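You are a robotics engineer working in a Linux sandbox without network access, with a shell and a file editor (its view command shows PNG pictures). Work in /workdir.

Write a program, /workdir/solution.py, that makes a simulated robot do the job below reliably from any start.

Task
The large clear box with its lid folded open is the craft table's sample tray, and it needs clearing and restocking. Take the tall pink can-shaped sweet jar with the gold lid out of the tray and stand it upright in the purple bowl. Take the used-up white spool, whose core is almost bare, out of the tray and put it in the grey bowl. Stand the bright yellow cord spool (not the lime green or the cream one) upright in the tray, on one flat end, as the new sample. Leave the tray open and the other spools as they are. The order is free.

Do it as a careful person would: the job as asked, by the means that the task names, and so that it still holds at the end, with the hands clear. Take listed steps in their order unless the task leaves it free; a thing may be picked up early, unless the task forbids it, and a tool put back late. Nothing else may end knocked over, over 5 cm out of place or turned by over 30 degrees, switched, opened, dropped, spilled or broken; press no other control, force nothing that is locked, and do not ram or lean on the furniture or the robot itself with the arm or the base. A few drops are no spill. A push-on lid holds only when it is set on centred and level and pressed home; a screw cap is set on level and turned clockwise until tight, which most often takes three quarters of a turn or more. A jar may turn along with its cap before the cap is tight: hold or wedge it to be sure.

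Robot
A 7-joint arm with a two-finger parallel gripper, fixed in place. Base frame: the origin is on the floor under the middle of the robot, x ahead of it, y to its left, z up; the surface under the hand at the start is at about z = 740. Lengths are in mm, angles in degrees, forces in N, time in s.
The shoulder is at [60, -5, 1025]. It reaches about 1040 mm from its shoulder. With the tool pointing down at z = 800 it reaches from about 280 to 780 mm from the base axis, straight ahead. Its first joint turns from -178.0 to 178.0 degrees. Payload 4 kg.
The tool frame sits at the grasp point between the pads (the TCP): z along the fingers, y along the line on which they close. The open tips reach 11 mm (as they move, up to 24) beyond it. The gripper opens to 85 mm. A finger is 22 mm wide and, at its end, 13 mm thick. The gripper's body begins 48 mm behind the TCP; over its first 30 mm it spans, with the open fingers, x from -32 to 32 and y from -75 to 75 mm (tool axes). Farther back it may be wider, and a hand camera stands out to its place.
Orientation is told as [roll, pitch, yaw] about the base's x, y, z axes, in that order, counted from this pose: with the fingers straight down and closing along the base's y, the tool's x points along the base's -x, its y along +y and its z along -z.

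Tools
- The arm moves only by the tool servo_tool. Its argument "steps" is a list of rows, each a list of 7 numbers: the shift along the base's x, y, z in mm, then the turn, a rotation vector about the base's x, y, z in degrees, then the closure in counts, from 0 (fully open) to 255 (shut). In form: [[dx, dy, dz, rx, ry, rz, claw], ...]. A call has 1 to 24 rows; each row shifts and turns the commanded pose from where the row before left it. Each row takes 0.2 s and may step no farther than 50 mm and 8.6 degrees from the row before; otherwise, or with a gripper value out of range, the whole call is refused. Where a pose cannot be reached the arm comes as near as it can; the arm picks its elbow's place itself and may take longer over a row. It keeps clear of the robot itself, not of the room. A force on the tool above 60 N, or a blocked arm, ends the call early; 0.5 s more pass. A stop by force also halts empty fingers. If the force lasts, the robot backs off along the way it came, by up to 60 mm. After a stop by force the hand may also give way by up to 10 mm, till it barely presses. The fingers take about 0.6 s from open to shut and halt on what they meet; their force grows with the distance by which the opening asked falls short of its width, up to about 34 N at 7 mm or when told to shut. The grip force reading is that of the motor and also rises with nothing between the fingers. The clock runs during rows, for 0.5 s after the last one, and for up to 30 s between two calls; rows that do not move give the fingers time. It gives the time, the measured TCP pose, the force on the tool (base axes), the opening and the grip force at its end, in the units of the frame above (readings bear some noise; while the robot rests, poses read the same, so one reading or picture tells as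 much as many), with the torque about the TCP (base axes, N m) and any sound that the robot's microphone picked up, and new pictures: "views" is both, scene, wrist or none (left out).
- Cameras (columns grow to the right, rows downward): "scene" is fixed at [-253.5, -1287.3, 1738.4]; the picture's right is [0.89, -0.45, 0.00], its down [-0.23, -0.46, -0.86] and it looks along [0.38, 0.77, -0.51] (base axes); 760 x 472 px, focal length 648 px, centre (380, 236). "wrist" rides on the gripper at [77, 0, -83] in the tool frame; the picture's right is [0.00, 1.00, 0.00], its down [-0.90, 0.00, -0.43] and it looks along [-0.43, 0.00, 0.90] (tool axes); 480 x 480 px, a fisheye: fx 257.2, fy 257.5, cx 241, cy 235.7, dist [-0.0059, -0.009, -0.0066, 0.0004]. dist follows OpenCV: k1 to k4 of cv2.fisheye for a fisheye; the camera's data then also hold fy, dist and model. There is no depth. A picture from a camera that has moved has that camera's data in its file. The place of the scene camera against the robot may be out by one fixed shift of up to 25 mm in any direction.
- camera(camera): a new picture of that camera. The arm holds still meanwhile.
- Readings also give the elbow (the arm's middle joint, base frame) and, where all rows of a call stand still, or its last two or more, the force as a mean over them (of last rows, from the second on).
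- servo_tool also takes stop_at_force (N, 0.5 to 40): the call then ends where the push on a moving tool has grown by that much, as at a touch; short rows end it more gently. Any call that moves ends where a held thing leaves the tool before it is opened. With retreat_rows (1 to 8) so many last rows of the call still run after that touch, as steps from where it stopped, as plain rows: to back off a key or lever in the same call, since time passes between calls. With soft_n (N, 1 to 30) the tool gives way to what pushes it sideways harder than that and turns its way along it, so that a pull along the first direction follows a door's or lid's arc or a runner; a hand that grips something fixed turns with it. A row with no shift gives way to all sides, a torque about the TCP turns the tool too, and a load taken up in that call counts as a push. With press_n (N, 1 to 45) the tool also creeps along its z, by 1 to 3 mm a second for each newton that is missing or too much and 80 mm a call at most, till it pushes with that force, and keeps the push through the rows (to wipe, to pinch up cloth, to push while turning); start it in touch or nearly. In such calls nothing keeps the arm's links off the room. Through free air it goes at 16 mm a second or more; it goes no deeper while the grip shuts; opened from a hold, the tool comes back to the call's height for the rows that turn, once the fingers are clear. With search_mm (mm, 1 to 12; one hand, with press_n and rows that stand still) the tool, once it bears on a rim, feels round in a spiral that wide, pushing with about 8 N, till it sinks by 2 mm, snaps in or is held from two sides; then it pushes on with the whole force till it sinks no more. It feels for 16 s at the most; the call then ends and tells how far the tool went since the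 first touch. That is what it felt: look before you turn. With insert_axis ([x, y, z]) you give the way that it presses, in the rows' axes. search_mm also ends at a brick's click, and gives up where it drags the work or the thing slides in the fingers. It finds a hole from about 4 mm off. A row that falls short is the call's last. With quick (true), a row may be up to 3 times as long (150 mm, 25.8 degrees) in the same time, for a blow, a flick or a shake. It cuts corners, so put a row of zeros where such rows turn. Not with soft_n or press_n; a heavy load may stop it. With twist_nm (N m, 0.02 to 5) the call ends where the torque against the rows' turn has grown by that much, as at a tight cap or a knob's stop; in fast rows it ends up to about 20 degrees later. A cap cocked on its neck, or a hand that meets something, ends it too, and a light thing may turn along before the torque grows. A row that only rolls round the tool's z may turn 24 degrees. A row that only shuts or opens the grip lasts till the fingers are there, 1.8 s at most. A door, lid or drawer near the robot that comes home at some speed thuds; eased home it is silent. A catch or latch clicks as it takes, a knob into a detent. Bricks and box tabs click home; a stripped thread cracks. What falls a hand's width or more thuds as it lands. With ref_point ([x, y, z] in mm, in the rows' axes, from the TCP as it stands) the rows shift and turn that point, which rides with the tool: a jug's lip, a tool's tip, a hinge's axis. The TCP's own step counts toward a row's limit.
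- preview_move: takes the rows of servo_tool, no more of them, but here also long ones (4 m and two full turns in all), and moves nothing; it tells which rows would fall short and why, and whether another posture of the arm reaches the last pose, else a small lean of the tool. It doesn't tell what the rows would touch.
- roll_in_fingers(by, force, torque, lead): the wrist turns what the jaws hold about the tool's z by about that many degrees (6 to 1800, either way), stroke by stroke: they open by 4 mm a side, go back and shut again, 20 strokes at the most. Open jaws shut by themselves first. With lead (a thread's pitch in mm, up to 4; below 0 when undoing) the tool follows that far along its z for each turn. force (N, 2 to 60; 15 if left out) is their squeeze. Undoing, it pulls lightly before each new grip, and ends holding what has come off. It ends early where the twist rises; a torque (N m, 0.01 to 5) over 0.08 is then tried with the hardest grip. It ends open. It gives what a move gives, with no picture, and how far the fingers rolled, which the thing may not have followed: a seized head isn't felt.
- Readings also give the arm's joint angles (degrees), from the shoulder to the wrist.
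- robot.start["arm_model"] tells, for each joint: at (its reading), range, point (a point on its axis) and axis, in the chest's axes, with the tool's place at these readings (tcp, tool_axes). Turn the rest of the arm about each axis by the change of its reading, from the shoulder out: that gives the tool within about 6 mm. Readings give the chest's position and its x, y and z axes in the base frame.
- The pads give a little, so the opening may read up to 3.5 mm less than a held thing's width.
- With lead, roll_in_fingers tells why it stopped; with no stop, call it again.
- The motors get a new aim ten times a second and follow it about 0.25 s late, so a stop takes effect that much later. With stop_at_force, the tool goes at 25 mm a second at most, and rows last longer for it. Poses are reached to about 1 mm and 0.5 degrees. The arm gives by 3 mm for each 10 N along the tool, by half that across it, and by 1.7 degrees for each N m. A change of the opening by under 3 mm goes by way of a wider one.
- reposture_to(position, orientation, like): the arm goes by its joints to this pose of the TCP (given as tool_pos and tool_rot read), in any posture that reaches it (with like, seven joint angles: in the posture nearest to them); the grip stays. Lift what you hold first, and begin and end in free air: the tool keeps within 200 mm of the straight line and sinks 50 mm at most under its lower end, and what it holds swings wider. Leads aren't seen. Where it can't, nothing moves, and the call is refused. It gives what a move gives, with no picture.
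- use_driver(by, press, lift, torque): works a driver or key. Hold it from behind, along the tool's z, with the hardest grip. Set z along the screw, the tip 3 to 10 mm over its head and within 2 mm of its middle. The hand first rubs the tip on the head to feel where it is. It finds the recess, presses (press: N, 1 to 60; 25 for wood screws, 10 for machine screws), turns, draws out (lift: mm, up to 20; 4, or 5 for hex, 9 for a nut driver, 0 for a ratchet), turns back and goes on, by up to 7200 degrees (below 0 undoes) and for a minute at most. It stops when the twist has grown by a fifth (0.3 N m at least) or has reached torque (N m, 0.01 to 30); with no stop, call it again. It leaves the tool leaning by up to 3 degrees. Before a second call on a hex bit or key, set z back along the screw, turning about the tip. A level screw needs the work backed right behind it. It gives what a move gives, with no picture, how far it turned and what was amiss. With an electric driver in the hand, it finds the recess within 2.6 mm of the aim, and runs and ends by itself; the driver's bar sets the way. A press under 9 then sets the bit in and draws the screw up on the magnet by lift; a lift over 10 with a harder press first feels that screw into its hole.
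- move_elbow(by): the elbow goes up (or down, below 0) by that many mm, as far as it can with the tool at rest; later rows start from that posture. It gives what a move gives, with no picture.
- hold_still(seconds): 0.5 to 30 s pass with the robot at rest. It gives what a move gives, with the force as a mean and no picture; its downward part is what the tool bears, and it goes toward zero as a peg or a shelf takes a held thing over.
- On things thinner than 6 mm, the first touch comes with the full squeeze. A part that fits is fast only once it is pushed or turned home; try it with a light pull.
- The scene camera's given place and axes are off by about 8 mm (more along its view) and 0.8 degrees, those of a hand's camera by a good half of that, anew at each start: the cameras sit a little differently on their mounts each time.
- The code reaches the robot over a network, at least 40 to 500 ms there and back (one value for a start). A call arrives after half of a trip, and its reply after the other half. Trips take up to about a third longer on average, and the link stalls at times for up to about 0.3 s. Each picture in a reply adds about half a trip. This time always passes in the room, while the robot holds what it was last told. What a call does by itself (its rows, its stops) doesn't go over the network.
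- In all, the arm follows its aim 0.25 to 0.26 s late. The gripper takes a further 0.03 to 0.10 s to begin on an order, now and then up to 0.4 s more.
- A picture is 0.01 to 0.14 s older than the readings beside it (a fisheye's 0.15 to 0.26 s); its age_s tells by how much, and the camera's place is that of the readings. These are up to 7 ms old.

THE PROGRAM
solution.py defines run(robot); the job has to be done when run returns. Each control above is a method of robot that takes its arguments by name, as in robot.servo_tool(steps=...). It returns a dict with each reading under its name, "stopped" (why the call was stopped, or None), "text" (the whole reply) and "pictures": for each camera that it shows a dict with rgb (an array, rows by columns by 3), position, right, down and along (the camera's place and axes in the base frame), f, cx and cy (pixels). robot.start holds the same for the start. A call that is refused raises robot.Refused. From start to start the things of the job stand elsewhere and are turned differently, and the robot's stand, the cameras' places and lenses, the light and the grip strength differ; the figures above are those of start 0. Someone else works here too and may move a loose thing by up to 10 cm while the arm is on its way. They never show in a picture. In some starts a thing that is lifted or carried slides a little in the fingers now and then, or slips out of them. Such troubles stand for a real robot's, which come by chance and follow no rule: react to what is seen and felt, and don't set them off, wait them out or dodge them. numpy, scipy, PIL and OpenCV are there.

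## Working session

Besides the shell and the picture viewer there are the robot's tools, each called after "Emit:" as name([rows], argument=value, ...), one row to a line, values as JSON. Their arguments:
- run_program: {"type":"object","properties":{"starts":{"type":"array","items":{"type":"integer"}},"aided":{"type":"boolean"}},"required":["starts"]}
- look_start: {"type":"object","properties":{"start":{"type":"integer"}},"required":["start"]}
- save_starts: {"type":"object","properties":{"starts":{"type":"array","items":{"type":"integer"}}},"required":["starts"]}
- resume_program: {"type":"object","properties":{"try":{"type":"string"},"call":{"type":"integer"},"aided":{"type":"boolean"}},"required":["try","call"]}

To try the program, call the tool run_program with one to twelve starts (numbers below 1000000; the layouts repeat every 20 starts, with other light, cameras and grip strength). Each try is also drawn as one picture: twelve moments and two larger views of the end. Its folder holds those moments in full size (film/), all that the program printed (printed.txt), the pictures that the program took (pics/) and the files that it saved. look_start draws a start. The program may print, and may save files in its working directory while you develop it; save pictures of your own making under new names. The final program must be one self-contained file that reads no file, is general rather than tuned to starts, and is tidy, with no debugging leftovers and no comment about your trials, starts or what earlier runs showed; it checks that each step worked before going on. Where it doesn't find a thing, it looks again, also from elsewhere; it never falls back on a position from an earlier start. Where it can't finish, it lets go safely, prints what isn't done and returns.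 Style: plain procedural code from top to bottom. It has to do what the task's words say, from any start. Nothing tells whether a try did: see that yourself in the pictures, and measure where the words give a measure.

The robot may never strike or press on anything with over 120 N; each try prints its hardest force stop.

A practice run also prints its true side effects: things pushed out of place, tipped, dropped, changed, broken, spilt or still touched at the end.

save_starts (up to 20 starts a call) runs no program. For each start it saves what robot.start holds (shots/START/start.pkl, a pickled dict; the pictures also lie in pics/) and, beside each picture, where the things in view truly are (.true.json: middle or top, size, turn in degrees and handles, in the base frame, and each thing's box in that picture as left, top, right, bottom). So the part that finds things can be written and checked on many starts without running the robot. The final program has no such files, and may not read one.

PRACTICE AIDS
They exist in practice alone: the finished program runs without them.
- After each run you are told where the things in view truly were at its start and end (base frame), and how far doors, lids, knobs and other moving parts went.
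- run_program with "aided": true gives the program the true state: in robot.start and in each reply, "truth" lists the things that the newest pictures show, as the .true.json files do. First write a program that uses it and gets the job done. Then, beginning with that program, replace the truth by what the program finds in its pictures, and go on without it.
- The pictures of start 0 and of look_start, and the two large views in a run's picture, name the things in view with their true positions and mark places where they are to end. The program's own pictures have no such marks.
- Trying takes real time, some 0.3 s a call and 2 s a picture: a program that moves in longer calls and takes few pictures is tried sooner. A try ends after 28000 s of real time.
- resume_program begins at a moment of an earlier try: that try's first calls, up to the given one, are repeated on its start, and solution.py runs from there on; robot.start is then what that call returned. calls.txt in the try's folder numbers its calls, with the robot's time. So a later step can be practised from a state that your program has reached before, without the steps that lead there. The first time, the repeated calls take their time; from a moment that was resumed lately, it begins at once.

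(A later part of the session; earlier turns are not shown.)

Emit:
run_program(starts=[15,16,18,19,6,7], aided=true)

```text
start 15: the program ran to its end; ended at 593 s after 131 calls; force stops 0; side effects: spool yellow tipped; slop bowl was pushed out of place; card box was pushed out of place; picture: runs/032_start15/film.png
truly, at the start (base frame, mm): sealed fruit drop jar middle [320.0, 93.0, 807.0], turned -90.0 degrees; kit bowl middle [397.0, 266.0, 765.0], turned -107.0 degrees; used-up cord spool middle [320.0, 17.0, 765.0], turned -90.0 degrees; slop bowl middle [323.0, -275.0, 770.0], turned 96.0 degrees; cord spool middle [882.0, 165.0, 808.0], turned -90.0 degrees; card box middle [320.0, 60.0, 758.0], turned -90.0 degrees; second jig outer clip lever middle [595.0, -10.0, 829.0], turned to -2.0 degrees (shut -2.0, open 24.0); letter clip middle [612.0, -5.0, 839.0], turned 15.0 degrees; card box lid middle [432.0, 60.0, 783.0], turned to 170.0 degrees (shut 0.0, open 170.0); bracelet jig middle [696.0, 18.0, 784.0], turned 15.0 degrees; second jig sliding post middle [727.0, 27.0, 784.0], slid to 0.0 (shut 0.0, open 140.0); second jig inner clip lever middle [781.0, 41.0, 829.0], turned to -2.0 degrees (shut -2.0, open 24.0); second jig wing nut middle [755.0, 34.0, 787.0], turned to 0.0 degrees (shut 0.0, open 180.0); workshop card middle [600.0, -260.0, 740.0], turned -85.0 degrees; letter clip middle [798.0, 45.0, 839.0], turned 15.0 degrees; rubber stamp middle [730.0, -270.0, 775.0], turned -84.0 degrees
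truly, at the end (base frame, mm): sealed fruit drop jar middle [403.0, 278.0, 809.0], turned -41.0 degrees; kit bowl middle [404.0, 280.0, 765.0], turned -108.0 degrees; used-up cord spool middle [317.0, -340.0, 768.0], turned -79.0 degrees; slop bowl middle [321.0, -339.0, 770.0], turned 94.0 degrees; cord spool middle [901.0, 146.0, 810.0], turned -117.0 degrees; card box middle [337.0, -129.0, 758.0], turned -59.0 degrees; card box lid middle [432.0, -71.0, 783.0], turned to 170.0 degrees (shut 0.0, open 170.0); workshop card middle [585.0, -400.0, 740.0], turned -97.0 degrees; spare clip lever middle [591.0, -528.0, 752.0], turned to -35.0 degrees (shut -35.0, open 24.0); dial middle [560.0, -620.0, 788.0], turned to 0.0 degrees (shut 0.0, open 355.0); workshop card middle [600.0, -260.0, 740.0], turned -85.0 degrees; letter clip middle [597.0, -539.0, 762.0], turned -65.0 degrees
truly, parts that move: second jig outer clip lever turns from -2 (shut) to 24 (open) degrees: -2 at the start, -2 to -2 on the way, -2 at the end; card box lid turns from 0 (shut) to 170 (open) degrees: 170 at the start, 170 to 170 on the way, 170 at the end; second jig sliding post slides from 0 (shut) to 140 (open) mm: 0 at the start, 0 to 0 on the way, 0 at the end; second jig inner clip lever turns from -2 (shut) to 24 (open) degrees: -2 at the start, -2 to -2 on the way, -2 at the end; second jig wing nut turns from 0 (shut) to 180 (open) degrees: 0 at the start, 0 to 0 on the way, 0 at the end; first jig outer clip lever turns from -2 (shut) to 24 (open) degrees: -2 at the start, -2 to -2 on the way, -2 at the end; first jig sliding post slides from 0 (shut) to 140 (open) mm: 0 at the start, 0 to 0 on the way, 0 at the end; red pliers arm turns from 0 (shut) to 10 (open) degrees: -0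 at the start, -0 to -0 on the way, -0 at the end
Not done: the yellow spool is not in the tray as asked.

start 16: the program ran to its end; ended at 402 s after 105 calls; force stops 0; side effects: none; picture: runs/032_start16/film.png
truly, at the start (base frame, mm): sealed fruit drop jar middle [320.0, 93.0, 807.0], turned -90.0 degrees; kit bowl middle [321.0, 326.0, 765.0], turned 177.0 degrees; used-up cord spool middle [320.0, 17.0, 765.0], turned -90.0 degrees; slop bowl middle [298.0, -195.0, 770.0], turned 45.0 degrees; cord spool middle [882.0, 165.0, 808.0], turned -90.0 degrees; card box middle [320.0, 60.0, 758.0], turned -90.0 degrees; second jig outer clip lever middle [595.0, -10.0, 829.0], turned to -2.0 degrees (shut -2.0, open 24.0); letter clip middle [612.0, -5.0, 839.0], turned 15.0 degrees; card box lid middle [432.0, 60.0, 783.0], turned to 170.0 degrees (shut 0.0, open 170.0); bracelet jig middle [696.0, 18.0, 784.0], turned 15.0 degrees; second jig sliding post middle [727.0, 27.0, 784.0], slid to 0.0 (shut 0.0, open 140.0); second jig inner clip lever middle [781.0, 41.0, 829.0], turned to -2.0 degrees (shut -2.0, open 24.0); letter clip middle [798.0, 45.0, 839.0], turned 15.0 degrees; complex bracelet instruction sheet middle [670.0, 198.0, 740.0]; simple bracelet instruction sheet middle [670.0, 201.0, 740.0]; workshop card middle [600.0, -260.0, 740.0], turned -85.0 degrees
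truly, at the end (base frame, mm): sealed fruit drop jar middle [321.0, 328.0, 809.0], turned -90.0 degrees; kit bowl middle [321.0, 326.0, 765.0], turned 177.0 degrees; used-up cord spool middle [299.0, -196.0, 767.0], turned -90.0 degrees; slop bowl middle [298.0, -195.0, 770.0], turned 45.0 degrees; cord spool middle [322.0, 60.0, 765.0], turned -90.0 degrees; card box middle [320.0, 60.0, 758.0], turned -90.0 degrees; card box lid middle [432.0, 60.0, 783.0], turned to 170.0 degrees (shut 0.0, open 170.0); workshop card middle [600.0, -260.0, 740.0], turned -85.0 degrees; workshop card middle [585.0, -400.0, 740.0], turned -97.0 degrees
truly, parts that move: second jig outer clip lever turns from -2 (shut) to 24 (open) degrees: -2 at the start, -2 to -2 on the way, -2 at the end; card box lid turns from 0 (shut) to 170 (open) degrees: 170 at the start, 170 to 170 on the way, 170 at the end; second jig sliding post slides from 0 (shut) to 140 (open) mm: 0 at the start, 0 to 0 on the way, 0 at the end; second jig inner clip lever turns from -2 (shut) to 24 (open) degrees: -2 at the start, -2 to -2 on the way, -2 at the end; second jig wing nut turns from 0 (shut) to 180 (open) degrees: 0 at the start, 0 to 0 on the way, 0 at the end; first jig outer clip lever turns from -2 (shut) to 24 (open) degrees: -2 at the start, -2 to -2 on the way, -2 at the end; first jig sliding post slides from 0 (shut) to 140 (open) mm: 0 at the start, 0 to 0 on the way, 0 at the end; red pliers arm turns from 0 (shut) to 10 (open) degrees: -0 at the start, -0 to -0 on the way, -0 at the end
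Done: the tray is cleared and restocked.

start 18: the program ran to its end; ended at 387 s after 93 calls; force stops 0; side effects: none; picture: runs/032_start18/film.png
truly, at the start (base frame, mm): sealed fruit drop jar middle [320.0, 93.0, 807.0], turned -90.0 degrees; kit bowl middle [346.0, 261.0, 765.0], turned 32.0 degrees; used-up cord spool middle [320.0, 17.0, 765.0], turned -90.0 degrees; slop bowl middle [439.0, -339.0, 770.0], turned 108.0 degrees; cord spool middle [882.0, 165.0, 808.0], turned -90.0 degrees; card box middle [320.0, 60.0, 758.0], turned -90.0 degrees; second jig outer clip lever middle [595.0, -10.0, 829.0], turned to -2.0 degrees (shut -2.0, open 24.0); card box lid middle [432.0, 60.0, 783.0], turned to 170.0 degrees (shut 0.0, open 170.0); letter clip middle [612.0, -5.0, 839.0], turned 15.0 degrees; bracelet jig middle [696.0, 18.0, 784.0], turned 15.0 degrees; second jig sliding post middle [727.0, 27.0, 784.0], slid to 0.0 (shut 0.0, open 140.0); second jig inner clip lever middle [781.0, 41.0, 829.0], turned to -2.0 degrees (shut -2.0, open 24.0); letter clip middle [798.0, 45.0, 839.0], turned 15.0 degrees; complex bracelet instruction sheet middle [670.0, 198.0, 740.0]; simple bracelet instruction sheet middle [670.0, 201.0, 740.0]
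truly, at the end (base frame, mm): sealed fruit drop jar middle [344.0, 260.0, 809.0], turned -90.0 degrees; kit bowl middle [346.0, 261.0, 765.0], turned 32.0 degrees; used-up cord spool middle [440.0, -340.0, 767.0], turned -90.0 degrees; slop bowl middle [439.0, -339.0, 770.0], turned 108.0 degrees; cord spool middle [320.0, 58.0, 765.0], turned -92.0 degrees; card box middle [320.0, 60.0, 758.0], turned -90.0 degrees; workshop card middle [585.0, -400.0, 740.0], turned -97.0 degrees; workshop card middle [600.0, -260.0, 740.0], turned -85.0 degrees; spare clip lever middle [591.0, -528.0, 752.0], turned to -35.0 degrees (shut -35.0, open 24.0); letter clip middle [597.0, -539.0, 762.0], turned -65.0 degrees; dial middle [560.0, -620.0, 788.0], turned to 0.0 degrees (shut 0.0, open 355.0); session timer middle [560.0, -620.0, 757.0], turned -90.0 degrees; pencil middle [690.0, -410.0, 744.0], turned -82.0 degrees
truly, parts that move: second jig outer clip lever turns from -2 (shut) to 24 (open) degrees: -2 at the start, -2 to -2 on the way, -2 at the end; card box lid turns from 0 (shut) to 170 (open) degrees: 170 at the start, 170 to 170 on the way, 170 at the end; second jig sliding post slides from 0 (shut) to 140 (open) mm: 0 at the start, 0 to 0 on the way, 0 at the end; second jig inner clip lever turns from -2 (shut) to 24 (open) degrees: -2 at the start, -2 to -2 on the way, -2 at the end; second jig wing nut turns from 0 (shut) to 180 (open) degrees: 0 at the start, 0 to 0 on the way, 0 at the end; first jig outer clip lever turns from -2 (shut) to 24 (open) degrees: -2 at the start, -2 to -2 on the way, -2 at the end; first jig sliding post slides from 0 (shut) to 140 (open) mm: 0 at the start, 0 to 0 on the way, 0 at the end; red pliers arm turns from 0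 (shut) to 10 (open) degrees: -0 at the start, -0 to -0 on the way, -0 at the end
Done: the tray is cleared and restocked.

start 19: the program ran to its end; ended at 401 s after 98 calls; force stops 0; side effects: none; picture: runs/032_start19/film.png
truly, at the start (base frame, mm): sealed fruit drop jar middle [320.0, 43.0, 807.0], turned -90.0 degrees; kit bowl middle [393.0, 301.0, 765.0], turned 151.0 degrees; used-up cord spool middle [320.0, -33.0, 765.0], turned -90.0 degrees; slop bowl middle [272.0, -416.0, 770.0], turned 15.0 degrees; cord spool middle [882.0, 115.0, 808.0], turned -90.0 degrees; card box middle [320.0, 10.0, 758.0], turned -90.0 degrees; workshop card middle [600.0, -310.0, 740.0], turned -85.0 degrees; second jig outer clip lever middle [595.0, -60.0, 829.0], turned to -2.0 degrees (shut -2.0, open 24.0); workshop card middle [585.0, -450.0, 740.0], turned -97.0 degrees; card box lid middle [431.0, 10.0, 783.0], turned to 170.0 degrees (shut 0.0, open 170.0); letter clip middle [612.0, -55.0, 839.0], turned 15.0 degrees
truly, at the end (base frame, mm): sealed fruit drop jar middle [393.0, 302.0, 809.0], turned -85.0 degrees; kit bowl middle [393.0, 301.0, 765.0], turned 151.0 degrees; used-up cord spool middle [272.0, -416.0, 767.0], turned 71.0 degrees; slop bowl middle [272.0, -416.0, 770.0], turned 15.0 degrees; cord spool middle [319.0, 13.0, 765.0], turned -35.0 degrees; card box middle [320.0, 10.0, 758.0], turned -90.0 degrees
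truly, parts that move: second jig outer clip lever turns from -2 (shut) to 24 (open) degrees: -2 at the start, -2 to -2 on the way, -2 at the end; card box lid turns from 0 (shut) to 170 (open) degrees: 170 at the start, 170 to 170 on the way, 170 at the end; second jig sliding post slides from 0 (shut) to 140 (open) mm: 0 at the start, 0 to 0 on the way, 0 at the end; second jig inner clip lever turns from -2 (shut) to 24 (open) degrees: -2 at the start, -2 to -2 on the way, -2 at the end; second jig wing nut turns from 0 (shut) to 180 (open) degrees: 0 at the start, 0 to 0 on the way, 0 at the end; first jig outer clip lever turns from -2 (shut) to 24 (open) degrees: -2 at the start, -2 to -2 on the way, -2 at the end; first jig sliding post slides from 0 (shut) to 140 (open) mm: 0 at the start, 0 to 0 on the way, 0 at the end; first jig inner clip lever turns from -2 (shut) to 24 (open) degrees: -2 at the start, -2 to -2 on the way, -2 at the end
Done: the tray is cleared and restocked.

start 6: the program ran to its end; ended at 371 s after 85 calls; force stops 0; side effects: none; picture: runs/032_start6/film.png
truly, at the start (base frame, mm): sealed fruit drop jar middle [320.0, 43.0, 807.0], turned -90.0 degrees; kit bowl middle [271.0, 233.0, 765.0], turned 102.0 degrees; used-up cord spool middle [320.0, -33.0, 765.0], turned -90.0 degrees; slop bowl middle [299.0, -223.0, 770.0], turned -16.0 degrees; cord spool middle [882.0, 115.0, 808.0], turned -90.0 degrees; card box middle [320.0, 10.0, 758.0], turned -90.0 degrees; workshop card middle [600.0, -310.0, 740.0], turned -85.0 degrees; workshop card middle [585.0, -450.0, 740.0], turned -97.0 degrees; second jig outer clip lever middle [595.0, -60.0, 829.0], turned to -2.0 degrees (shut -2.0, open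 24.0); card box lid middle [431.0, 10.0, 783.0], turned to 170.0 degrees (shut 0.0, open 170.0); letter clip middle [612.0, -55.0, 839.0], turned 15.0 degrees
truly, at the end (base frame, mm): sealed fruit drop jar middle [272.0, 234.0, 809.0], turned -84.0 degrees; kit bowl middle [271.0, 233.0, 765.0], turned 102.0 degrees; used-up cord spool middle [302.0, -221.0, 767.0], turned -89.0 degrees; slop bowl middle [299.0, -223.0, 770.0], turned -16.0 degrees; cord spool middle [835.0, 108.0, 767.0], turned -107.0 degrees; card box middle [320.0, 10.0, 758.0], turned -90.0 degrees; card box lid middle [432.0, 10.0, 783.0], turned to 170.0 degrees (shut 0.0, open 170.0); workshop card middle [600.0, -310.0, 740.0], turned -85.0 degrees; second jig outer clip lever middle [595.0, -60.0, 829.0], turned to -2.0 degrees (shut -2.0, open 24.0)
truly, parts that move: second jig outer clip lever turns from -2 (shut) to 24 (open) degrees: -2 at the start, -2 to -2 on the way, -2 at the end; card box lid turns from 0 (shut) to 170 (open) degrees: 170 at the start, 170 to 170 on the way, 170 at the end; second jig sliding post slides from 0 (shut) to 140 (open) mm: 0 at the start, 0 to 0 on the way, 0 at the end; second jig inner clip lever turns from -2 (shut) to 24 (open) degrees: -2 at the start, -2 to -2 on the way, -2 at the end; second jig wing nut turns from 0 (shut) to 180 (open) degrees: 0 at the start, 0 to 0 on the way, 0 at the end; first jig outer clip lever turns from -2 (shut) to 24 (open) degrees: -2 at the start, -2 to -2 on the way, -2 at the end; first jig sliding post slides from 0 (shut) to 140 (open) mm: 0 at the start, 0 to 0 on the way, 0 at the end; first jig inner clip lever turns from -2 (shut) to 24 (open) degrees: -2 at the start, -2 to -2 on the way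, -2 at the end
Not done: the yellow spool is not in the tray as asked.

start 7: the program ran to its end; ended at 548 s after 127 calls; force stops 0; side effects: none; picture: runs/032_start7/film.png
truly, at the start (base frame, mm): sealed fruit drop jar middle [320.0, 93.0, 807.0], turned -90.0 degrees; kit bowl middle [389.0, 486.0, 765.0], turned 129.0 degrees; used-up cord spool middle [320.0, 17.0, 765.0], turned -90.0 degrees; slop bowl middle [414.0, -269.0, 770.0], turned 77.0 degrees; cord spool middle [882.0, 165.0, 808.0], turned -90.0 degrees; card box middle [320.0, 60.0, 758.0], turned -90.0 degrees; second jig outer clip lever middle [595.0, -10.0, 829.0], turned to -2.0 degrees (shut -2.0, open 24.0); letter clip middle [612.0, -5.0, 839.0], turned 15.0 degrees; card box lid middle [432.0, 60.0, 783.0], turned to 170.0 degrees (shut 0.0, open 170.0); bracelet jig middle [696.0, 18.0, 784.0], turned 15.0 degrees; second jig inner clip lever middle [781.0, 41.0, 829.0], turned to -2.0 degrees (shut -2.0, open 24.0); complex bracelet instruction sheet middle [670.0, 198.0, 740.0]; simple bracelet instruction sheet middle [670.0, 201.0, 740.0]; second jig sliding post middle [727.0, 27.0, 784.0], slid to 0.0 (shut 0.0, open 140.0); letter clip middle [798.0, 45.0, 839.0], turned 15.0 degrees; braid bracelet instruction sheet middle [673.0, 254.0, 741.0]
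truly, at the end (base frame, mm): sealed fruit drop jar middle [389.0, 485.0, 809.0], turned -90.0 degrees; kit bowl middle [389.0, 486.0, 765.0], turned 129.0 degrees; used-up cord spool middle [413.0, -268.0, 767.0], turned -91.0 degrees; slop bowl middle [414.0, -269.0, 770.0], turned 77.0 degrees; cord spool middle [319.0, 59.0, 765.0], turned -106.0 degrees; card box middle [320.0, 60.0, 758.0], turned -90.0 degrees; workshop card middle [585.0, -400.0, 740.0], turned -97.0 degrees; workshop card middle [600.0, -260.0, 740.0], turned -85.0 degrees; spare clip lever middle [591.0, -528.0, 752.0], turned to -35.0 degrees (shut -35.0, open 24.0); letter clip middle [597.0, -539.0, 762.0], turned -65.0 degrees; pencil middle [690.0, -410.0, 744.0], turned -82.0 degrees; session timer middle [560.0, -620.0, 757.0], turned -90.0 degrees; second jig outer clip lever middle [595.0, -10.0, 829.0], turned to -2.0 degrees (shut -2.0, open 24.0); card box lid middle [432.0, 60.0, 783.0], turned to 170.0 degrees (shut 0.0, open 170.0); letter clip middle [612.0, -5.0, 839.0], turned 15.0 degrees; rubber stamp middle [730.0, -270.0, 775.0], turned -84.0 degrees
truly, parts that move: second jig outer clip lever turns from -2 (shut) to 24 (open) degrees: -2 at the start, -2 to -2 on the way, -2 at the end; card box lid turns from 0 (shut) to 170 (open) degrees: 170 at the start, 170 to 170 on the way, 170 at the end; second jig inner clip lever turns from -2 (shut) to 24 (open) degrees: -2 at the start, -2 to -2 on the way, -2 at the end; second jig sliding post slides from 0 (shut) to 140 (open) mm: 0 at the start, 0 to 0 on the way, 0 at the end; second jig wing nut turns from 0 (shut) to 180 (open) degrees: 0 at the start, 0 to 0 on the way, 0 at the end; first jig outer clip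 lever turns from -2 (shut) to 24 (open) degrees: -2 at the start, -2 to -2 on the way, -2 at the end; first jig sliding post slides from 0 (shut) to 140 (open) mm: 0 at the start, 0 to 0 on the way, 0 at the end; red pliers arm turns from 0 (shut) to 10 (open) degrees: -0 at the start, -0 to -0 on the way, -0 at the end
Done: the tray is cleared and restocked.
```

```bash
cd /workdir && ls && cat tt.sh && ./tt.sh 032_start15 150 | sed -n '/DROP used/,$p' | head -120
```

```text
aided1.py
build.sh
common.py
debug_tail.py
dev.py
ed.py
h1.py
h_drop.py
h_home.py
h_lid.py
h_lie.py
keep_final_021.py
keep_final_027.py
lg.py
lib0.py
pics
reg.py
runs
sheet.py
sheet2.py
shots
sm.py
solution.py
src
start0
t1.py
t10.py
t11.py
t12.py
t13.py
t14.py
t15.py
t16.py
t17.py
t18.py
t19.py
t2.py
t20.py
t21.py
t22.py
t23.py
t3.py
t4.py
t5.py
t6.py
t7.py
t8.py
t9.py
t_cal.py
t_col.py
t_fit.py
t_map.py
t_pap.py
t_tray.py
tr.py
tt.sh
un.py
v
#!/bin/bash
# tt.sh run-folder : trace
cat runs/$1/trace.txt | cut -c1-${2:-230}
  DROP used-up spool [327,-193,831]
#68  327,-193,844 0,0,-167 g65    |used-up 357,-115,766 t90
#69  327,-193,844 0,0,-167 g0   
#70  347,-153,894 0,0,170 g0   
#71P  368,-111,938 0,0,144 g85   
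#72P  262,-256,938 0,0,144 g85   
  find used-up -> {[357,-114,767] [-0.98,-0.19,0.0] 0.72}  
#73P  310,-192,937 0,0,159 g85   
#74P  375,-24,938 0,0,159 g85   
  find used-up -> {[356,-115,767] [0.98,0.19,0.0] 0.81}  
  find tray -> None  
  plan_grasp used-up grey -> {([356,-115,771],rpy[0, 0, 101]) [0.98,0.19,0.0]}  
  is_in used-up grey -> False  
  plan_grasp used-up grey -> {([356,-115,771],rpy[0, 0, 101]) [0.98,0.19,0.0]}  
#75P  356,-115,832 0,0,101 g65   
#76P  356,-114,794 0,0,101 g65 STOP row 9: the force on the tool   
#77  356,-113,832 0,0,101 g58   
  pick used-up grey -> None  
#78  365,-68,891 0,0,131 g58   
#79P  375,-26,938 0,0,159 g85   
#80P  310,-193,938 0,0,159 g85   
  find used-up -> {[355,-116,767] [0.98,0.19,0.0] 0.80}  
  find tray -> None  
  is_in used-up grey -> False  
  plan_grasp used-up grey -> {([355,-116,771],rpy[0, 0, 11]) [0.98,0.19,0.0]}  
#81  353,-119,836 0,0,15 g65   
#82P  354,-117,831 0,0,11 g65   
#83P  356,-116,772 0,0,11 g65   
#84  356,-116,772 0,0,11 g33   
  pick used-up grey -> {[-2,0,4] [-1.0,0.0,-0.01]}  
  plan_set_down  -> {([319,-339,776],rpy[0, 0, 11]) 126.39}  
#85P  356,-116,798 0,0,11 g33    |used-up 356,-116,792 t90
  check_load  -> None {[-2,0,4] [-1.0,0.0,-0.01]} 
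  plan_set_down  -> {([319,-339,776],rpy[0, 0, 11]) 127.76}  
#86P  349,-161,812 0,0,11 g33    |used-up 348,-161,807 t90
  plan_set_down  -> {([319,-339,776],rpy[0, 0, 11]) 129.11}  
#87P  341,-206,840 0,0,11 g33    |used-up 340,-206,835 t90
  find grey -> {[321,-339,773] UP 0.94}  
  plan_set_down  -> {([319,-339,776],rpy[0, 0, 11]) 129.99}  
#88P  332,-252,858 0,0,11 g33    |used-up 332,-252,853 t90
  find grey -> {[320,-338,773] UP 0.98}  
  plan_set_down  -> {([319,-338,776],rpy[0, 0, 11]) 130.05}  
#89P  324,-295,857 0,0,11 g33    |used-up 324,-295,852 t90
  find grey -> {[320,-339,773] UP 0.96}  
  plan_set_down  -> {([318,-339,776],rpy[0, 0, 11]) 129.57}  
#90P  317,-340,858 0,0,11 g33    |used-up 316,-340,853 t90
  find grey -> {[320,-339,773] UP 0.97}  
  plan_set_down  -> {([318,-339,776],rpy[0, 0, 11]) 130.25}  
#91  317,-340,773 0,0,11 g33 STOP row 19: the force on the tool   |used-up 316,-340,768 t90
#92  317,-340,773 0,0,11 g43   
#93  280,-358,852 0,0,64 g43   
#94P  236,-379,939 0,0,127 g85   
#95P  379,-271,938 0,0,127 g85   
  find used-up -> {[315,-339,767] [0.88,0.48,0.0] 0.85}  [4s]
  find grey -> {[320,-340,773] UP 0.94}  
  is_in used-up grey -> True  
  move_into used-up grey -> True  [58s]
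#96P  326,-30,938 0,0,-167 g85   
#97P  287,144,939 0,0,-167 g85   
  find tray -> {31.50 0.68 [327,-112,761]}  
#98P  349,-23,938 0,0,158 g85   
#99P  278,-190,938 0,0,157 g85   
  find tray -> {31.50 2.17 [338,-129,761]}  
#100P  738,45,938 0,36,-169 g85   
#101P  703,221,938 0,36,-169 g85   
  find yellow -> {[881,164,812] UP 0.86}  
  is_in yellow tray -> False  
  plan_grasp yellow tray -> {([881,164,820],rpy[0, 30, 180]) UP}  
#102P  881,163,878 0,30,-180 g65   
#103P  881,164,820 0,30,-180 g65   
#104  881,163,821 0,30,180 g49    |cord 882,163,808 t0
  pick yellow tray -> {[-4,0,8] [0.5,-0.0,-0.87]}  
  plan_set_down  -> {([337,-129,777],rpy[0, 30, -140]) 127.78}  
#105P  881,163,848 0,30,180 g49    |cord 882,163,836 t0
  check_load  -> None {[-4,0,8] [0.5,-0.0,-0.87]} 
  DROP yellow spool [881,163,839]
#106  881,163,848 0,30,180 g65    |cord 881,163,808 t0
#107  881,163,848 0,30,180 g49   
  free_spots yellow -> ([721,-117,743],[651,-117,743],[731,-47,743],[581,-97,743])  
  plan_set_down  -> None  
  plan_set_down  -> {([721,-117,775],rpy[0, 30, 180]) 130.78}  
#108P  881,164,880 0,30,180 g0 STOP row 4: the held thing left th   |cord 901,146,810 t90
#109  774,197,916 0,34,-173 g0   
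#110P  702,220,937 0,36,-169 g85   
#111P  737,43,937 0,36,-169 g85   
  find yellow -> {[904,142,812] [0.84,-0.51,0.2] 0.80}  
  plan_grasp yellow tray -> None  
  is_in yellow tray -> False  
  plan_grasp yellow tray -> None  
  pick yellow tray -> None  
#112P  756,26,937 0,36,-170 g85   
#113P  727,205,937 0,36,-170 g85   
  find yellow -> {[900,144,813] [0.89,-0.46,0.02] 0.81}  [7s]
  plan_grasp yellow tray -> None  
  is_in yellow tray -> False  
  plan_grasp yellow tray -> None  
  pick yellow tray -> None  
#114P  722,205,938 0,36,-170 g85   
#115P  753,29,938 0,36,-170 g85   
  find yellow -> {[900,145,813] [0.89,-0.45,0.01] 0.83}  [8s]
  plan_grasp yellow tray -> None  
  is_in yellow tray -> False  
  plan_grasp yellow tray -> None  
  pick yellow tray -> None  
#116P  753,29,938 0,36,-170 g85   
#117P  722,206,938 0,36,-170 g85   
  find yellow -> {[902,146,807] [0.89,-0.45,0.02] 0.73}  
  plan_grasp yellow tray -> None  
  is_in yellow tray -> False  
  plan_grasp yellow tray -> None  
  pick yellow tray -> None  
#118P  724,206,938 0,36,-170 g85   
#119P  755,30,938 0,36,-170 g85   
  find yellow -> {[899,145,814] [-0.89,0.45,0.0] 0.86}  [7s]
  plan_grasp yellow tray -> None  
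  is_in yellow tray -> False  
  plan_grasp yellow tray -> None  
  pick yellow tray -> None  
#120P  753,30,938 0,36,-170 g85   
#121P  722,206,937 0,36,-170 g85   
```

```bash
cd /workdir && wc -l src/*.py && cat src/70_job.py
```

```text
   27 src/00_head.py
   32 src/05_things.py
  109 src/10_geom.py
   78 src/20_calib.py
   36 src/25_layers.py
  293 src/30_cast.py
   60 src/35_tray.py
  131 src/40_map.py
  216 src/50_plan.py
  113 src/60_move.py
  355 src/70_job.py
 1450 total
# ---------------------------------------------------------------- the job

def begin(robot):
    model = robot.start["arm_model"]
    shoulder, elbow, wrist, tool = (np.array(p) for p in (*model["point"][1::2], model["tcp"]))
    state.clear()
    state.update(reading=robot.start, opening=WIDEST, mount=np.zeros(6), table=740.0,
                 poses={}, homes={}, neighbours=[],
                 shoulder=np.array(robot.start["chest position"]) + model["point"][0] * np.array([1, 1, 0]),
                 links=[np.linalg.norm(b - a) for a, b in ((shoulder, elbow), (elbow, wrist), (wrist, tool))])
    state["aim"] = measured()
    state["middle"] = state["shoulder"] + [470, 0, 0]


def sweep(robot, aside=0.0):
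    """Pictures of the whole table in front of the robot, from high up and with the hand turned every way."""
    views = []
    for ahead, left, height, yaw, tilt in ((-40, -190, 300, 100, 0), (-50, 0, 340, 180, 8),
                                           (40, 60, 280, 180, 36), (-40, 280, 300, 265, 0)):
        position = np.append(state["middle"][:2] + [ahead, left + aside], state["table"] + height)
        frame = hand_frame(yaw, tilt)
        if not views:
            reposture(robot, position, frame)
        if follow(robot, between(state["aim"], (position, frame), 45.0), WIDEST, look=True):
            views.append(state["view"])
    return views


def survey(robot):
    """Calibrates the camera, finds everything the job names and maps the rest."""
    poses, middle = state["poses"], state["middle"]
    views = [read_view(robot.start["pictures"]["wrist"])]
    calibrated = False
    for aside in (0.0, -130.0, 130.0):
        new = sweep(robot, aside)
        views += new
        calibrated = calibrated or calibrate(views, middle) > 80
        map_clutter(views)
        for thing in (TRAY, PURPLE, GREY, JAR, USED, YELLOW):
            near, reach = middle, 450 if thing is TRAY else 700
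            if "tray" in poses and (thing is JAR or thing is USED) and not aside:
                near, reach = poses["tray"]["centre"], 120
            if thing["name"] not in poses:
                find(thing, new, np.append(near[:2], state["table"] + thing["length"] / 2), reach, FAIR_MATCH)
            if thing["name"] in poses and thing is not YELLOW:
                unmap(thing, pose_of(thing))
        if calibrated and len(poses) == 2 * len(JOBS):
            return


def study(robot, thing):
    """Finds a thing from close by: first where it was last seen, then from higher up, then anywhere.
    Returns the pictures in which it was found, or None."""
    wrong = []
    for stage in ("close", "high", "all", "all"):
        if stage != "close":
            near = pose_of(thing)["centre"]
            views = look_at(robot, near, 330.0, 150.0) if stage == "high" else sweep(robot)
            if not (views and find(thing, views, near, 400 if stage == "high" else 800, FAIR_MATCH, wrong)):
                continue
        for _ in range(3):
            near = pose_of(thing)["centre"]
            views = look_at(robot, near)
            if len(views) < 2 or not find(thing, views, near, 170):
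                wrong += [near] if stage != "close" else []
                break
            if level_distance(pose_of(thing)["centre"], near) < 70:
                return views
    return None


def look_around(views, thing):
    """Brings up to date the poses of the job's other things that stand near this one.
    Those that the pictures should show but do not are marked as doubtful."""
    hidden = [hide(view, thing, pose_of(thing)) for view in views]
    for other in (TRAY, PURPLE, GREY, JAR, USED, YELLOW):
        was = state["poses"].get(other["name"])
        if other is not thing and was and level_distance(was["centre"], pose_of(thing)["centre"]) < 200:
            if not find(other, hidden, was["centre"], 130):
                was["match"] = 0.0


def shaded_view():
    """The newest picture, in a list, with allowance for the hand's shadow on what is white."""
    view = state["view"]
    return [dict(view, white=np.maximum(view["white"], 0.75 * view["pale"]))]


def has_moved(thing, trusted):
    """Whether the newest picture shows the thing away from where it was. If it is about there, its pose
    is brought up to date. A picture that does not show it at all counts only against an untrusted pose."""
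    views, was = shaded_view(), pose_of(thing)
    now = scored(thing, views, *fit(thing, views, was["centre"], was["axis"], np.eye(3)[:2] * 4, rays=6000, rounds=10))
    if now["match"] < FAIR_MATCH:
        return not trusted
    state["poses"][thing["name"]] = now
    return level_distance(now["centre"], was["centre"]) > 7


def pick(robot, thing, goal, blocked, trusted):
    """Grips the thing where it was just seen. Returns how it sits in the tool's axes, or None.
    A pose that the hand could not get to is added to blocked."""
    pose = pose_of(thing)
    grasp = plan_grasp(thing, blocked, goal)
    if not grasp:
        return None
    (position, frame), opening = grasp["pose"], opening_for(thing)
    top = thing_points(thing, pose["centre"], pose["axis"])[:, 2].max()
    hover = np.append(position[:2], top + TRAVEL_GAP - (hand_points(opening) @ frame.T)[:, 2].min())
    if not travel(robot, hover, frame, opening):
        blocked.append((position, frame))
        return None
    if has_moved(thing, trusted):
        return None
    position = position + pose_of(thing)["centre"] - pose["centre"]
    above = (np.append(position[:2], hover[2] - 8), frame)
    if not follow(robot, [above] + between(above, (position, frame), 5.0), opening, look=True, stop_at_force=5):
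        blocked.append((position, frame))
    elif trusted or not has_moved(thing, False):
        set_fingers(robot, 0)
        (position, frame), gap = measured(), state["reading"]["finger_gap"]
        # The closing fingers centre the thing and turn it square to themselves.
        centre, axis = frame.T @ (pose_of(thing)["centre"] - position) * [1, 0, 1], frame.T @ grasp["axis"]
        by_ends = abs(axis[1]) > 0.7
        widths = [thing["length"]] if by_ends else [2 * part[2] for part in thing["parts"]]
        if min(widths) - 5 < gap < max(widths) + 4:
            return {"thing": thing, "centre": centre, "axis": unit(axis * ([0, 1, 0] if by_ends else [1, 0, 1])),
                    "first_centre": centre, "first_gap": gap}
        release(robot)
    shift(robot, UP * (hover[2] - state["aim"][0][2]), min(state["opening"], 2 * thing["radius"] + 9))
    return None


def held_pose(load):
    position, frame = measured()
    return {"centre": position + frame @ load["centre"], "axis": frame @ load["axis"]}


def check_load(load):
    """Brings up to date how the load sits in the fingers, where the newest picture or the opening shows a slide."""
    thing, views, (position, frame) = load["thing"], shaded_view(), measured()
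    was = scored(thing, views, **held_pose(load))
    fits = [scored(thing, views, *fit(thing, views, was["centre"] - drop * UP, was["axis"],
                                      frame.T[[0, 2]] * 5, frame[:, 1] * 6, rays=1800, rounds=12))
            for drop in np.linspace(0, thing["length"] / 4 + 25, 4)]
    # The fingers hide much of a spool, so only a clear drop counts for one.
    highest = was["centre"][2] + (8 if thing is JAR else -10)
    now = best_of([was] + [pose for pose in fits if pose["centre"][2] < highest])
    if now["match"] > max(FAIR_MATCH, was["match"] + 0.12):
        load.update(centre=frame.T @ (now["centre"] - position), axis=frame.T @ now["axis"])
    # On the jar the fingers can only close further once its body has slid out beyond their tips.
    gap = state["reading"]["finger_gap"]
    if thing is JAR and gap < load["first_gap"] - 4:
        beyond = thing["parts"][0][1] + tip_reach(gap) + load["centre"] @ load["axis"]
        load["centre"] = load["centre"] - max(beyond, 0) * load["axis"]


def hangs_loose(load):
    """Whether the load has slid so far that the fingers only hold its end."""
    return (np.linalg.norm(load["centre"] - load["first_centre"]) > 28
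            or state["reading"]["finger_gap"] < load["first_gap"] - 6)


def doubt_bowls_by(thing):
    """Notes where the bowls stood that a slipping thing may have struck, and has them looked at again."""
    for bowl in (PURPLE, GREY):
        was = state["poses"].get(bowl["name"])
        if was and level_distance(was["centre"], pose_of(thing)["centre"]) < bowl["radius"] + thing["radius"] + 20:
            state["homes"].setdefault(bowl["name"], was["centre"])
            was["match"] = 0.0


def carry(robot, load, way):
    """Goes along the way for one leg, or only lifts if it begins with a lift, and checks the load.
    True if the hand got there with the load."""
    start, seat = state["aim"][0], load["centre"]
    gone = np.array([level_distance(position, start) for position, _ in way])
    lift = [pose for pose, far in zip(way, gone) if far < 0.01]
    if lift and lift[-1][0][2] > start[2] + 12:
        way = lift
    elif gone[-1] > LEG + 15:
        way = way[:np.searchsorted(gone, LEG)]
    arrived = follow(robot, way, 0, look=True) and holding()
    if arrived:
        check_load(load)
    state["poses"][load["thing"]["name"]] = held_pose(load)
    if not arrived or hangs_loose(load) or np.linalg.norm(load["centre"] - seat) > 8:
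        doubt_bowls_by(load["thing"])
    return arrived


def is_over(plan):
    position, frame = plan["rest"]
    return level_distance(position, state["aim"][0]) < 5 and np.allclose(frame, state["aim"][1], atol=0.03)


def set_down_frames(load):
    """The ways to hold the tool for setting the load down, apart from its yaw, the best first."""
    frame = state["aim"][1]
    if not load["thing"]["must_stand"]:
        return [turn(frame[:, 1], lean) @ frame for lean in (0, 15, -15, 30, -30)]
    axis = frame @ load["axis"]
    return [frame if angle_between(axis, UP) < 4 else setting_upright(axis) @ frame]


def lower_and_release(robot, load, rest, rim=40.0):
    """Lowers the load until it touches and lets go. If it meets something as high above the floor
    as the rim, or nothing at all, the hand goes back up with it."""
    thing, start = load["thing"], state["aim"][0]
    touched = not shift(robot, rest - 45 * UP - start, 0, step=5.0, stop_at_force=3)
    state["poses"][thing["name"]] = held_pose(load)
    if holding() and touched and measured()[0][2] < rest[2] + rim - 7:
        release(robot)
    elif holding():
        carry(robot, load, between(state["aim"], (start, state["aim"][1]), 25.0))


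def draw_back(robot, load, rest, bowl):
    """Dips the load into a bowl that is astray, slides the bowl home with it and lifts the load out again."""
    start, frame = state["aim"]
    back = (state["homes"][bowl["name"]] - pose_of(bowl)["centre"]) * [1, 1, 0]
    play = unit(back) * (0.78 * bowl["radius"] - load["thing"]["radius"])
    for by in (rest + 20 * UP - start, back + play, -play):
        if not shift(robot, by, 0, step=5.0, stop_at_force=5):
            break
    pose_of(bowl)["centre"] = pose_of(bowl)["centre"] + (state["aim"][0] - start) * [1, 1, 0]
    carry(robot, load, between(state["aim"], (np.append(state["aim"][0][:2], start[2]), frame), 25.0))


def spots_in(goal):
    """Places on the goal's floor, the best first."""
    pose = pose_of(goal)
    middle = np.append(pose["centre"][:2], state["table"] + goal["floor"])
    if goal is not TRAY:
        return [middle]
    return [middle + turn(UP, pose["yaw"]) @ [x, y, 0] for x, y in ((0, 0), (0, 35), (0, -35), (22, 0), (-22, 0))]


def goal_is_there(load, goal, reach=130):
    """Whether the hand hides the place where the goal was last seen, or the newest picture shows it near there."""
    view, centre = hide(state["view"], load["thing"], held_pose(load)), pose_of(goal)["centre"]
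    rim = centre + UP * goal["length"] / 2 + 62 * np.array([heading(way) for way in range(0, 360, 10)])
    return from_above(view, "seen", rim).mean() < 0.35 or bool(find(goal, [view], centre, reach))


def place(robot, load, goal):
    """Carries the load to the goal, checks that the goal is still under it, and sets it down there.
    It stops short if the load comes loose before it is over the goal, so the hand may still hold it afterwards."""
    goal_seen, setbacks = False, 0
    for _ in range(40):
        plan = holding() and setbacks < 4 and plan_set_down(
            load, spots_in(goal), goal["length"] - goal["floor"] + load["thing"]["gap"], set_down_frames(load))
        if not plan:
            return
        if is_over(plan) and goal_seen:
            if is_astray(goal) and setbacks < 2:
                draw_back(robot, load, plan["rest"][0], goal)
            else:
                lower_and_release(robot, load, plan["rest"][0], min(goal["length"] - goal["floor"], 40.0))
            setbacks += 1
        elif not carry(robot, load, plan["way"]):
            return
        elif hangs_loose(load) and level_distance(plan["rest"][0], state["aim"][0]) > 110:
            return
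        if holding() and level_distance(held_pose(load)["centre"], pose_of(goal)["centre"]) < 170:
            goal_seen = goal_is_there(load, goal)
            if is_over(plan) and not goal_seen:
                setbacks += 1
                higher = between(state["aim"], (state["aim"][0] + 80 * UP, state["aim"][1]), 25.0)
                if not (carry(robot, load, higher) and goal_is_there(load, goal, 200)):
                    pose_of(goal)["match"] = 0.0
                    return


def put_aside(robot, load):
    """Sets the load down right where it is or on the bare table: standing if the hand can do that,
    else turned so that it is easier to stand up next time. The hand may still hold it afterwards."""
    if not holding():
        return
    below = np.append(held_pose(load)["centre"][:2], state["table"])
    spots = free_spots(load["thing"], below)
    for stand, spot in [(True, below), *itertools.product((True, False), spots)]:
        for _ in range(12):
            frames = set_down_frames(load) if stand else [state["aim"][1]]
            plan = holding() and plan_set_down(load, [spot], load["thing"]["gap"], frames, 0.0 if stand else 0.1)
            if plan and is_over(plan):
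                lower_and_release(robot, load, plan["rest"][0])
                break
            if not (plan and carry(robot, load, plan["way"])):
                break


def let_go(robot):
    """Lowers what the hand still holds onto whatever is under it, and opens."""
    if holding():
        shift(robot, UP * (state["table"] - state["aim"][0][2]), 0, step=5.0, stop_at_force=3)
        release(robot)


def is_in(thing, goal):
    """Whether the thing, as last seen, rests on the goal's floor, and stands upright if it has to."""
    pose, target = pose_of(thing), pose_of(goal)
    if goal is TRAY:
        inside = box_distance(tray_axes(pose["centre"], target), TRAY["half"]) < -0.7 * thing["radius"]
    else:
        inside = level_distance(pose["centre"], target["centre"]) < goal["radius"] - thing["radius"]
    return inside and (lean_of(pose) < 8 or not thing["must_stand"]) and lowest(thing, pose) < state["table"] + 18


def move_into(robot, thing, goal):
    """Gets one thing to its goal. True once the pictures show it there."""
    blocked, earlier, fell = [], [], False
    for tries_left in range(8, -1, -1):
        if pose_of(goal)["match"] < GOOD_MATCH + 0.1 and not study(robot, goal):
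            return False
        views = study(robot, thing)
        if not views:
            return False
        look_around(views, thing)
        centre = pose_of(thing)["centre"]
        # A thing that fell into its place is gripped again and set down properly, if the hand has room.
        reseat = fell and tries_left and len(blocked) < 2 and plan_grasp(thing, blocked, goal)
        if is_in(thing, goal) and not reseat:
            if pose_of(goal)["match"] >= GOOD_MATCH:
                return True
        elif tries_left:
            if thing is YELLOW and map_value("clutter", centre[None])[0] > centre[2]:
                map_pile(views, centre, *((70, centre[2] + 35) if earlier else (110, np.inf)))
            # A place where the thing has now been found twice running is trusted.
            load = pick(robot, thing, goal, blocked, any(level_distance(c, centre) < 4 for c in earlier[-1:]))
            earlier.append(centre)
            if load:
                place(robot, load, goal)
                put_aside(robot, load)
                let_go(robot)
                fell = state["opening"] == 0
    return False


def run(robot):
    begin(robot)
    survey(robot)
    left = {}
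    # The earlier steps are looked at once more at the end, in case later work has upset them.
    for thing, goal in JOBS + JOBS[:-1]:
        left.pop(thing["name"], None)
        missing = [part["name"] for part in (thing, goal) if part["name"] not in state["poses"]]
        if missing:
            left[thing["name"]] = f"the {' and the '.join(missing)} could not be found"
        elif not move_into(robot, thing, goal):
            left[thing["name"]] = f"the {thing['name']} is not in the {goal['name']} as asked"
    for bowl in filter(is_astray, (PURPLE, GREY)):
        left[bowl["name"]] = f"the {bowl['name']} was pushed aside and is not back in its place"
    shift(robot, UP * max(state["table"] + 220 - state["aim"][0][2], 0), state["opening"])
    print("Not done: " + "; ".join(left.values()) + "." if left else "Done: the tray is cleared and restocked.")
```

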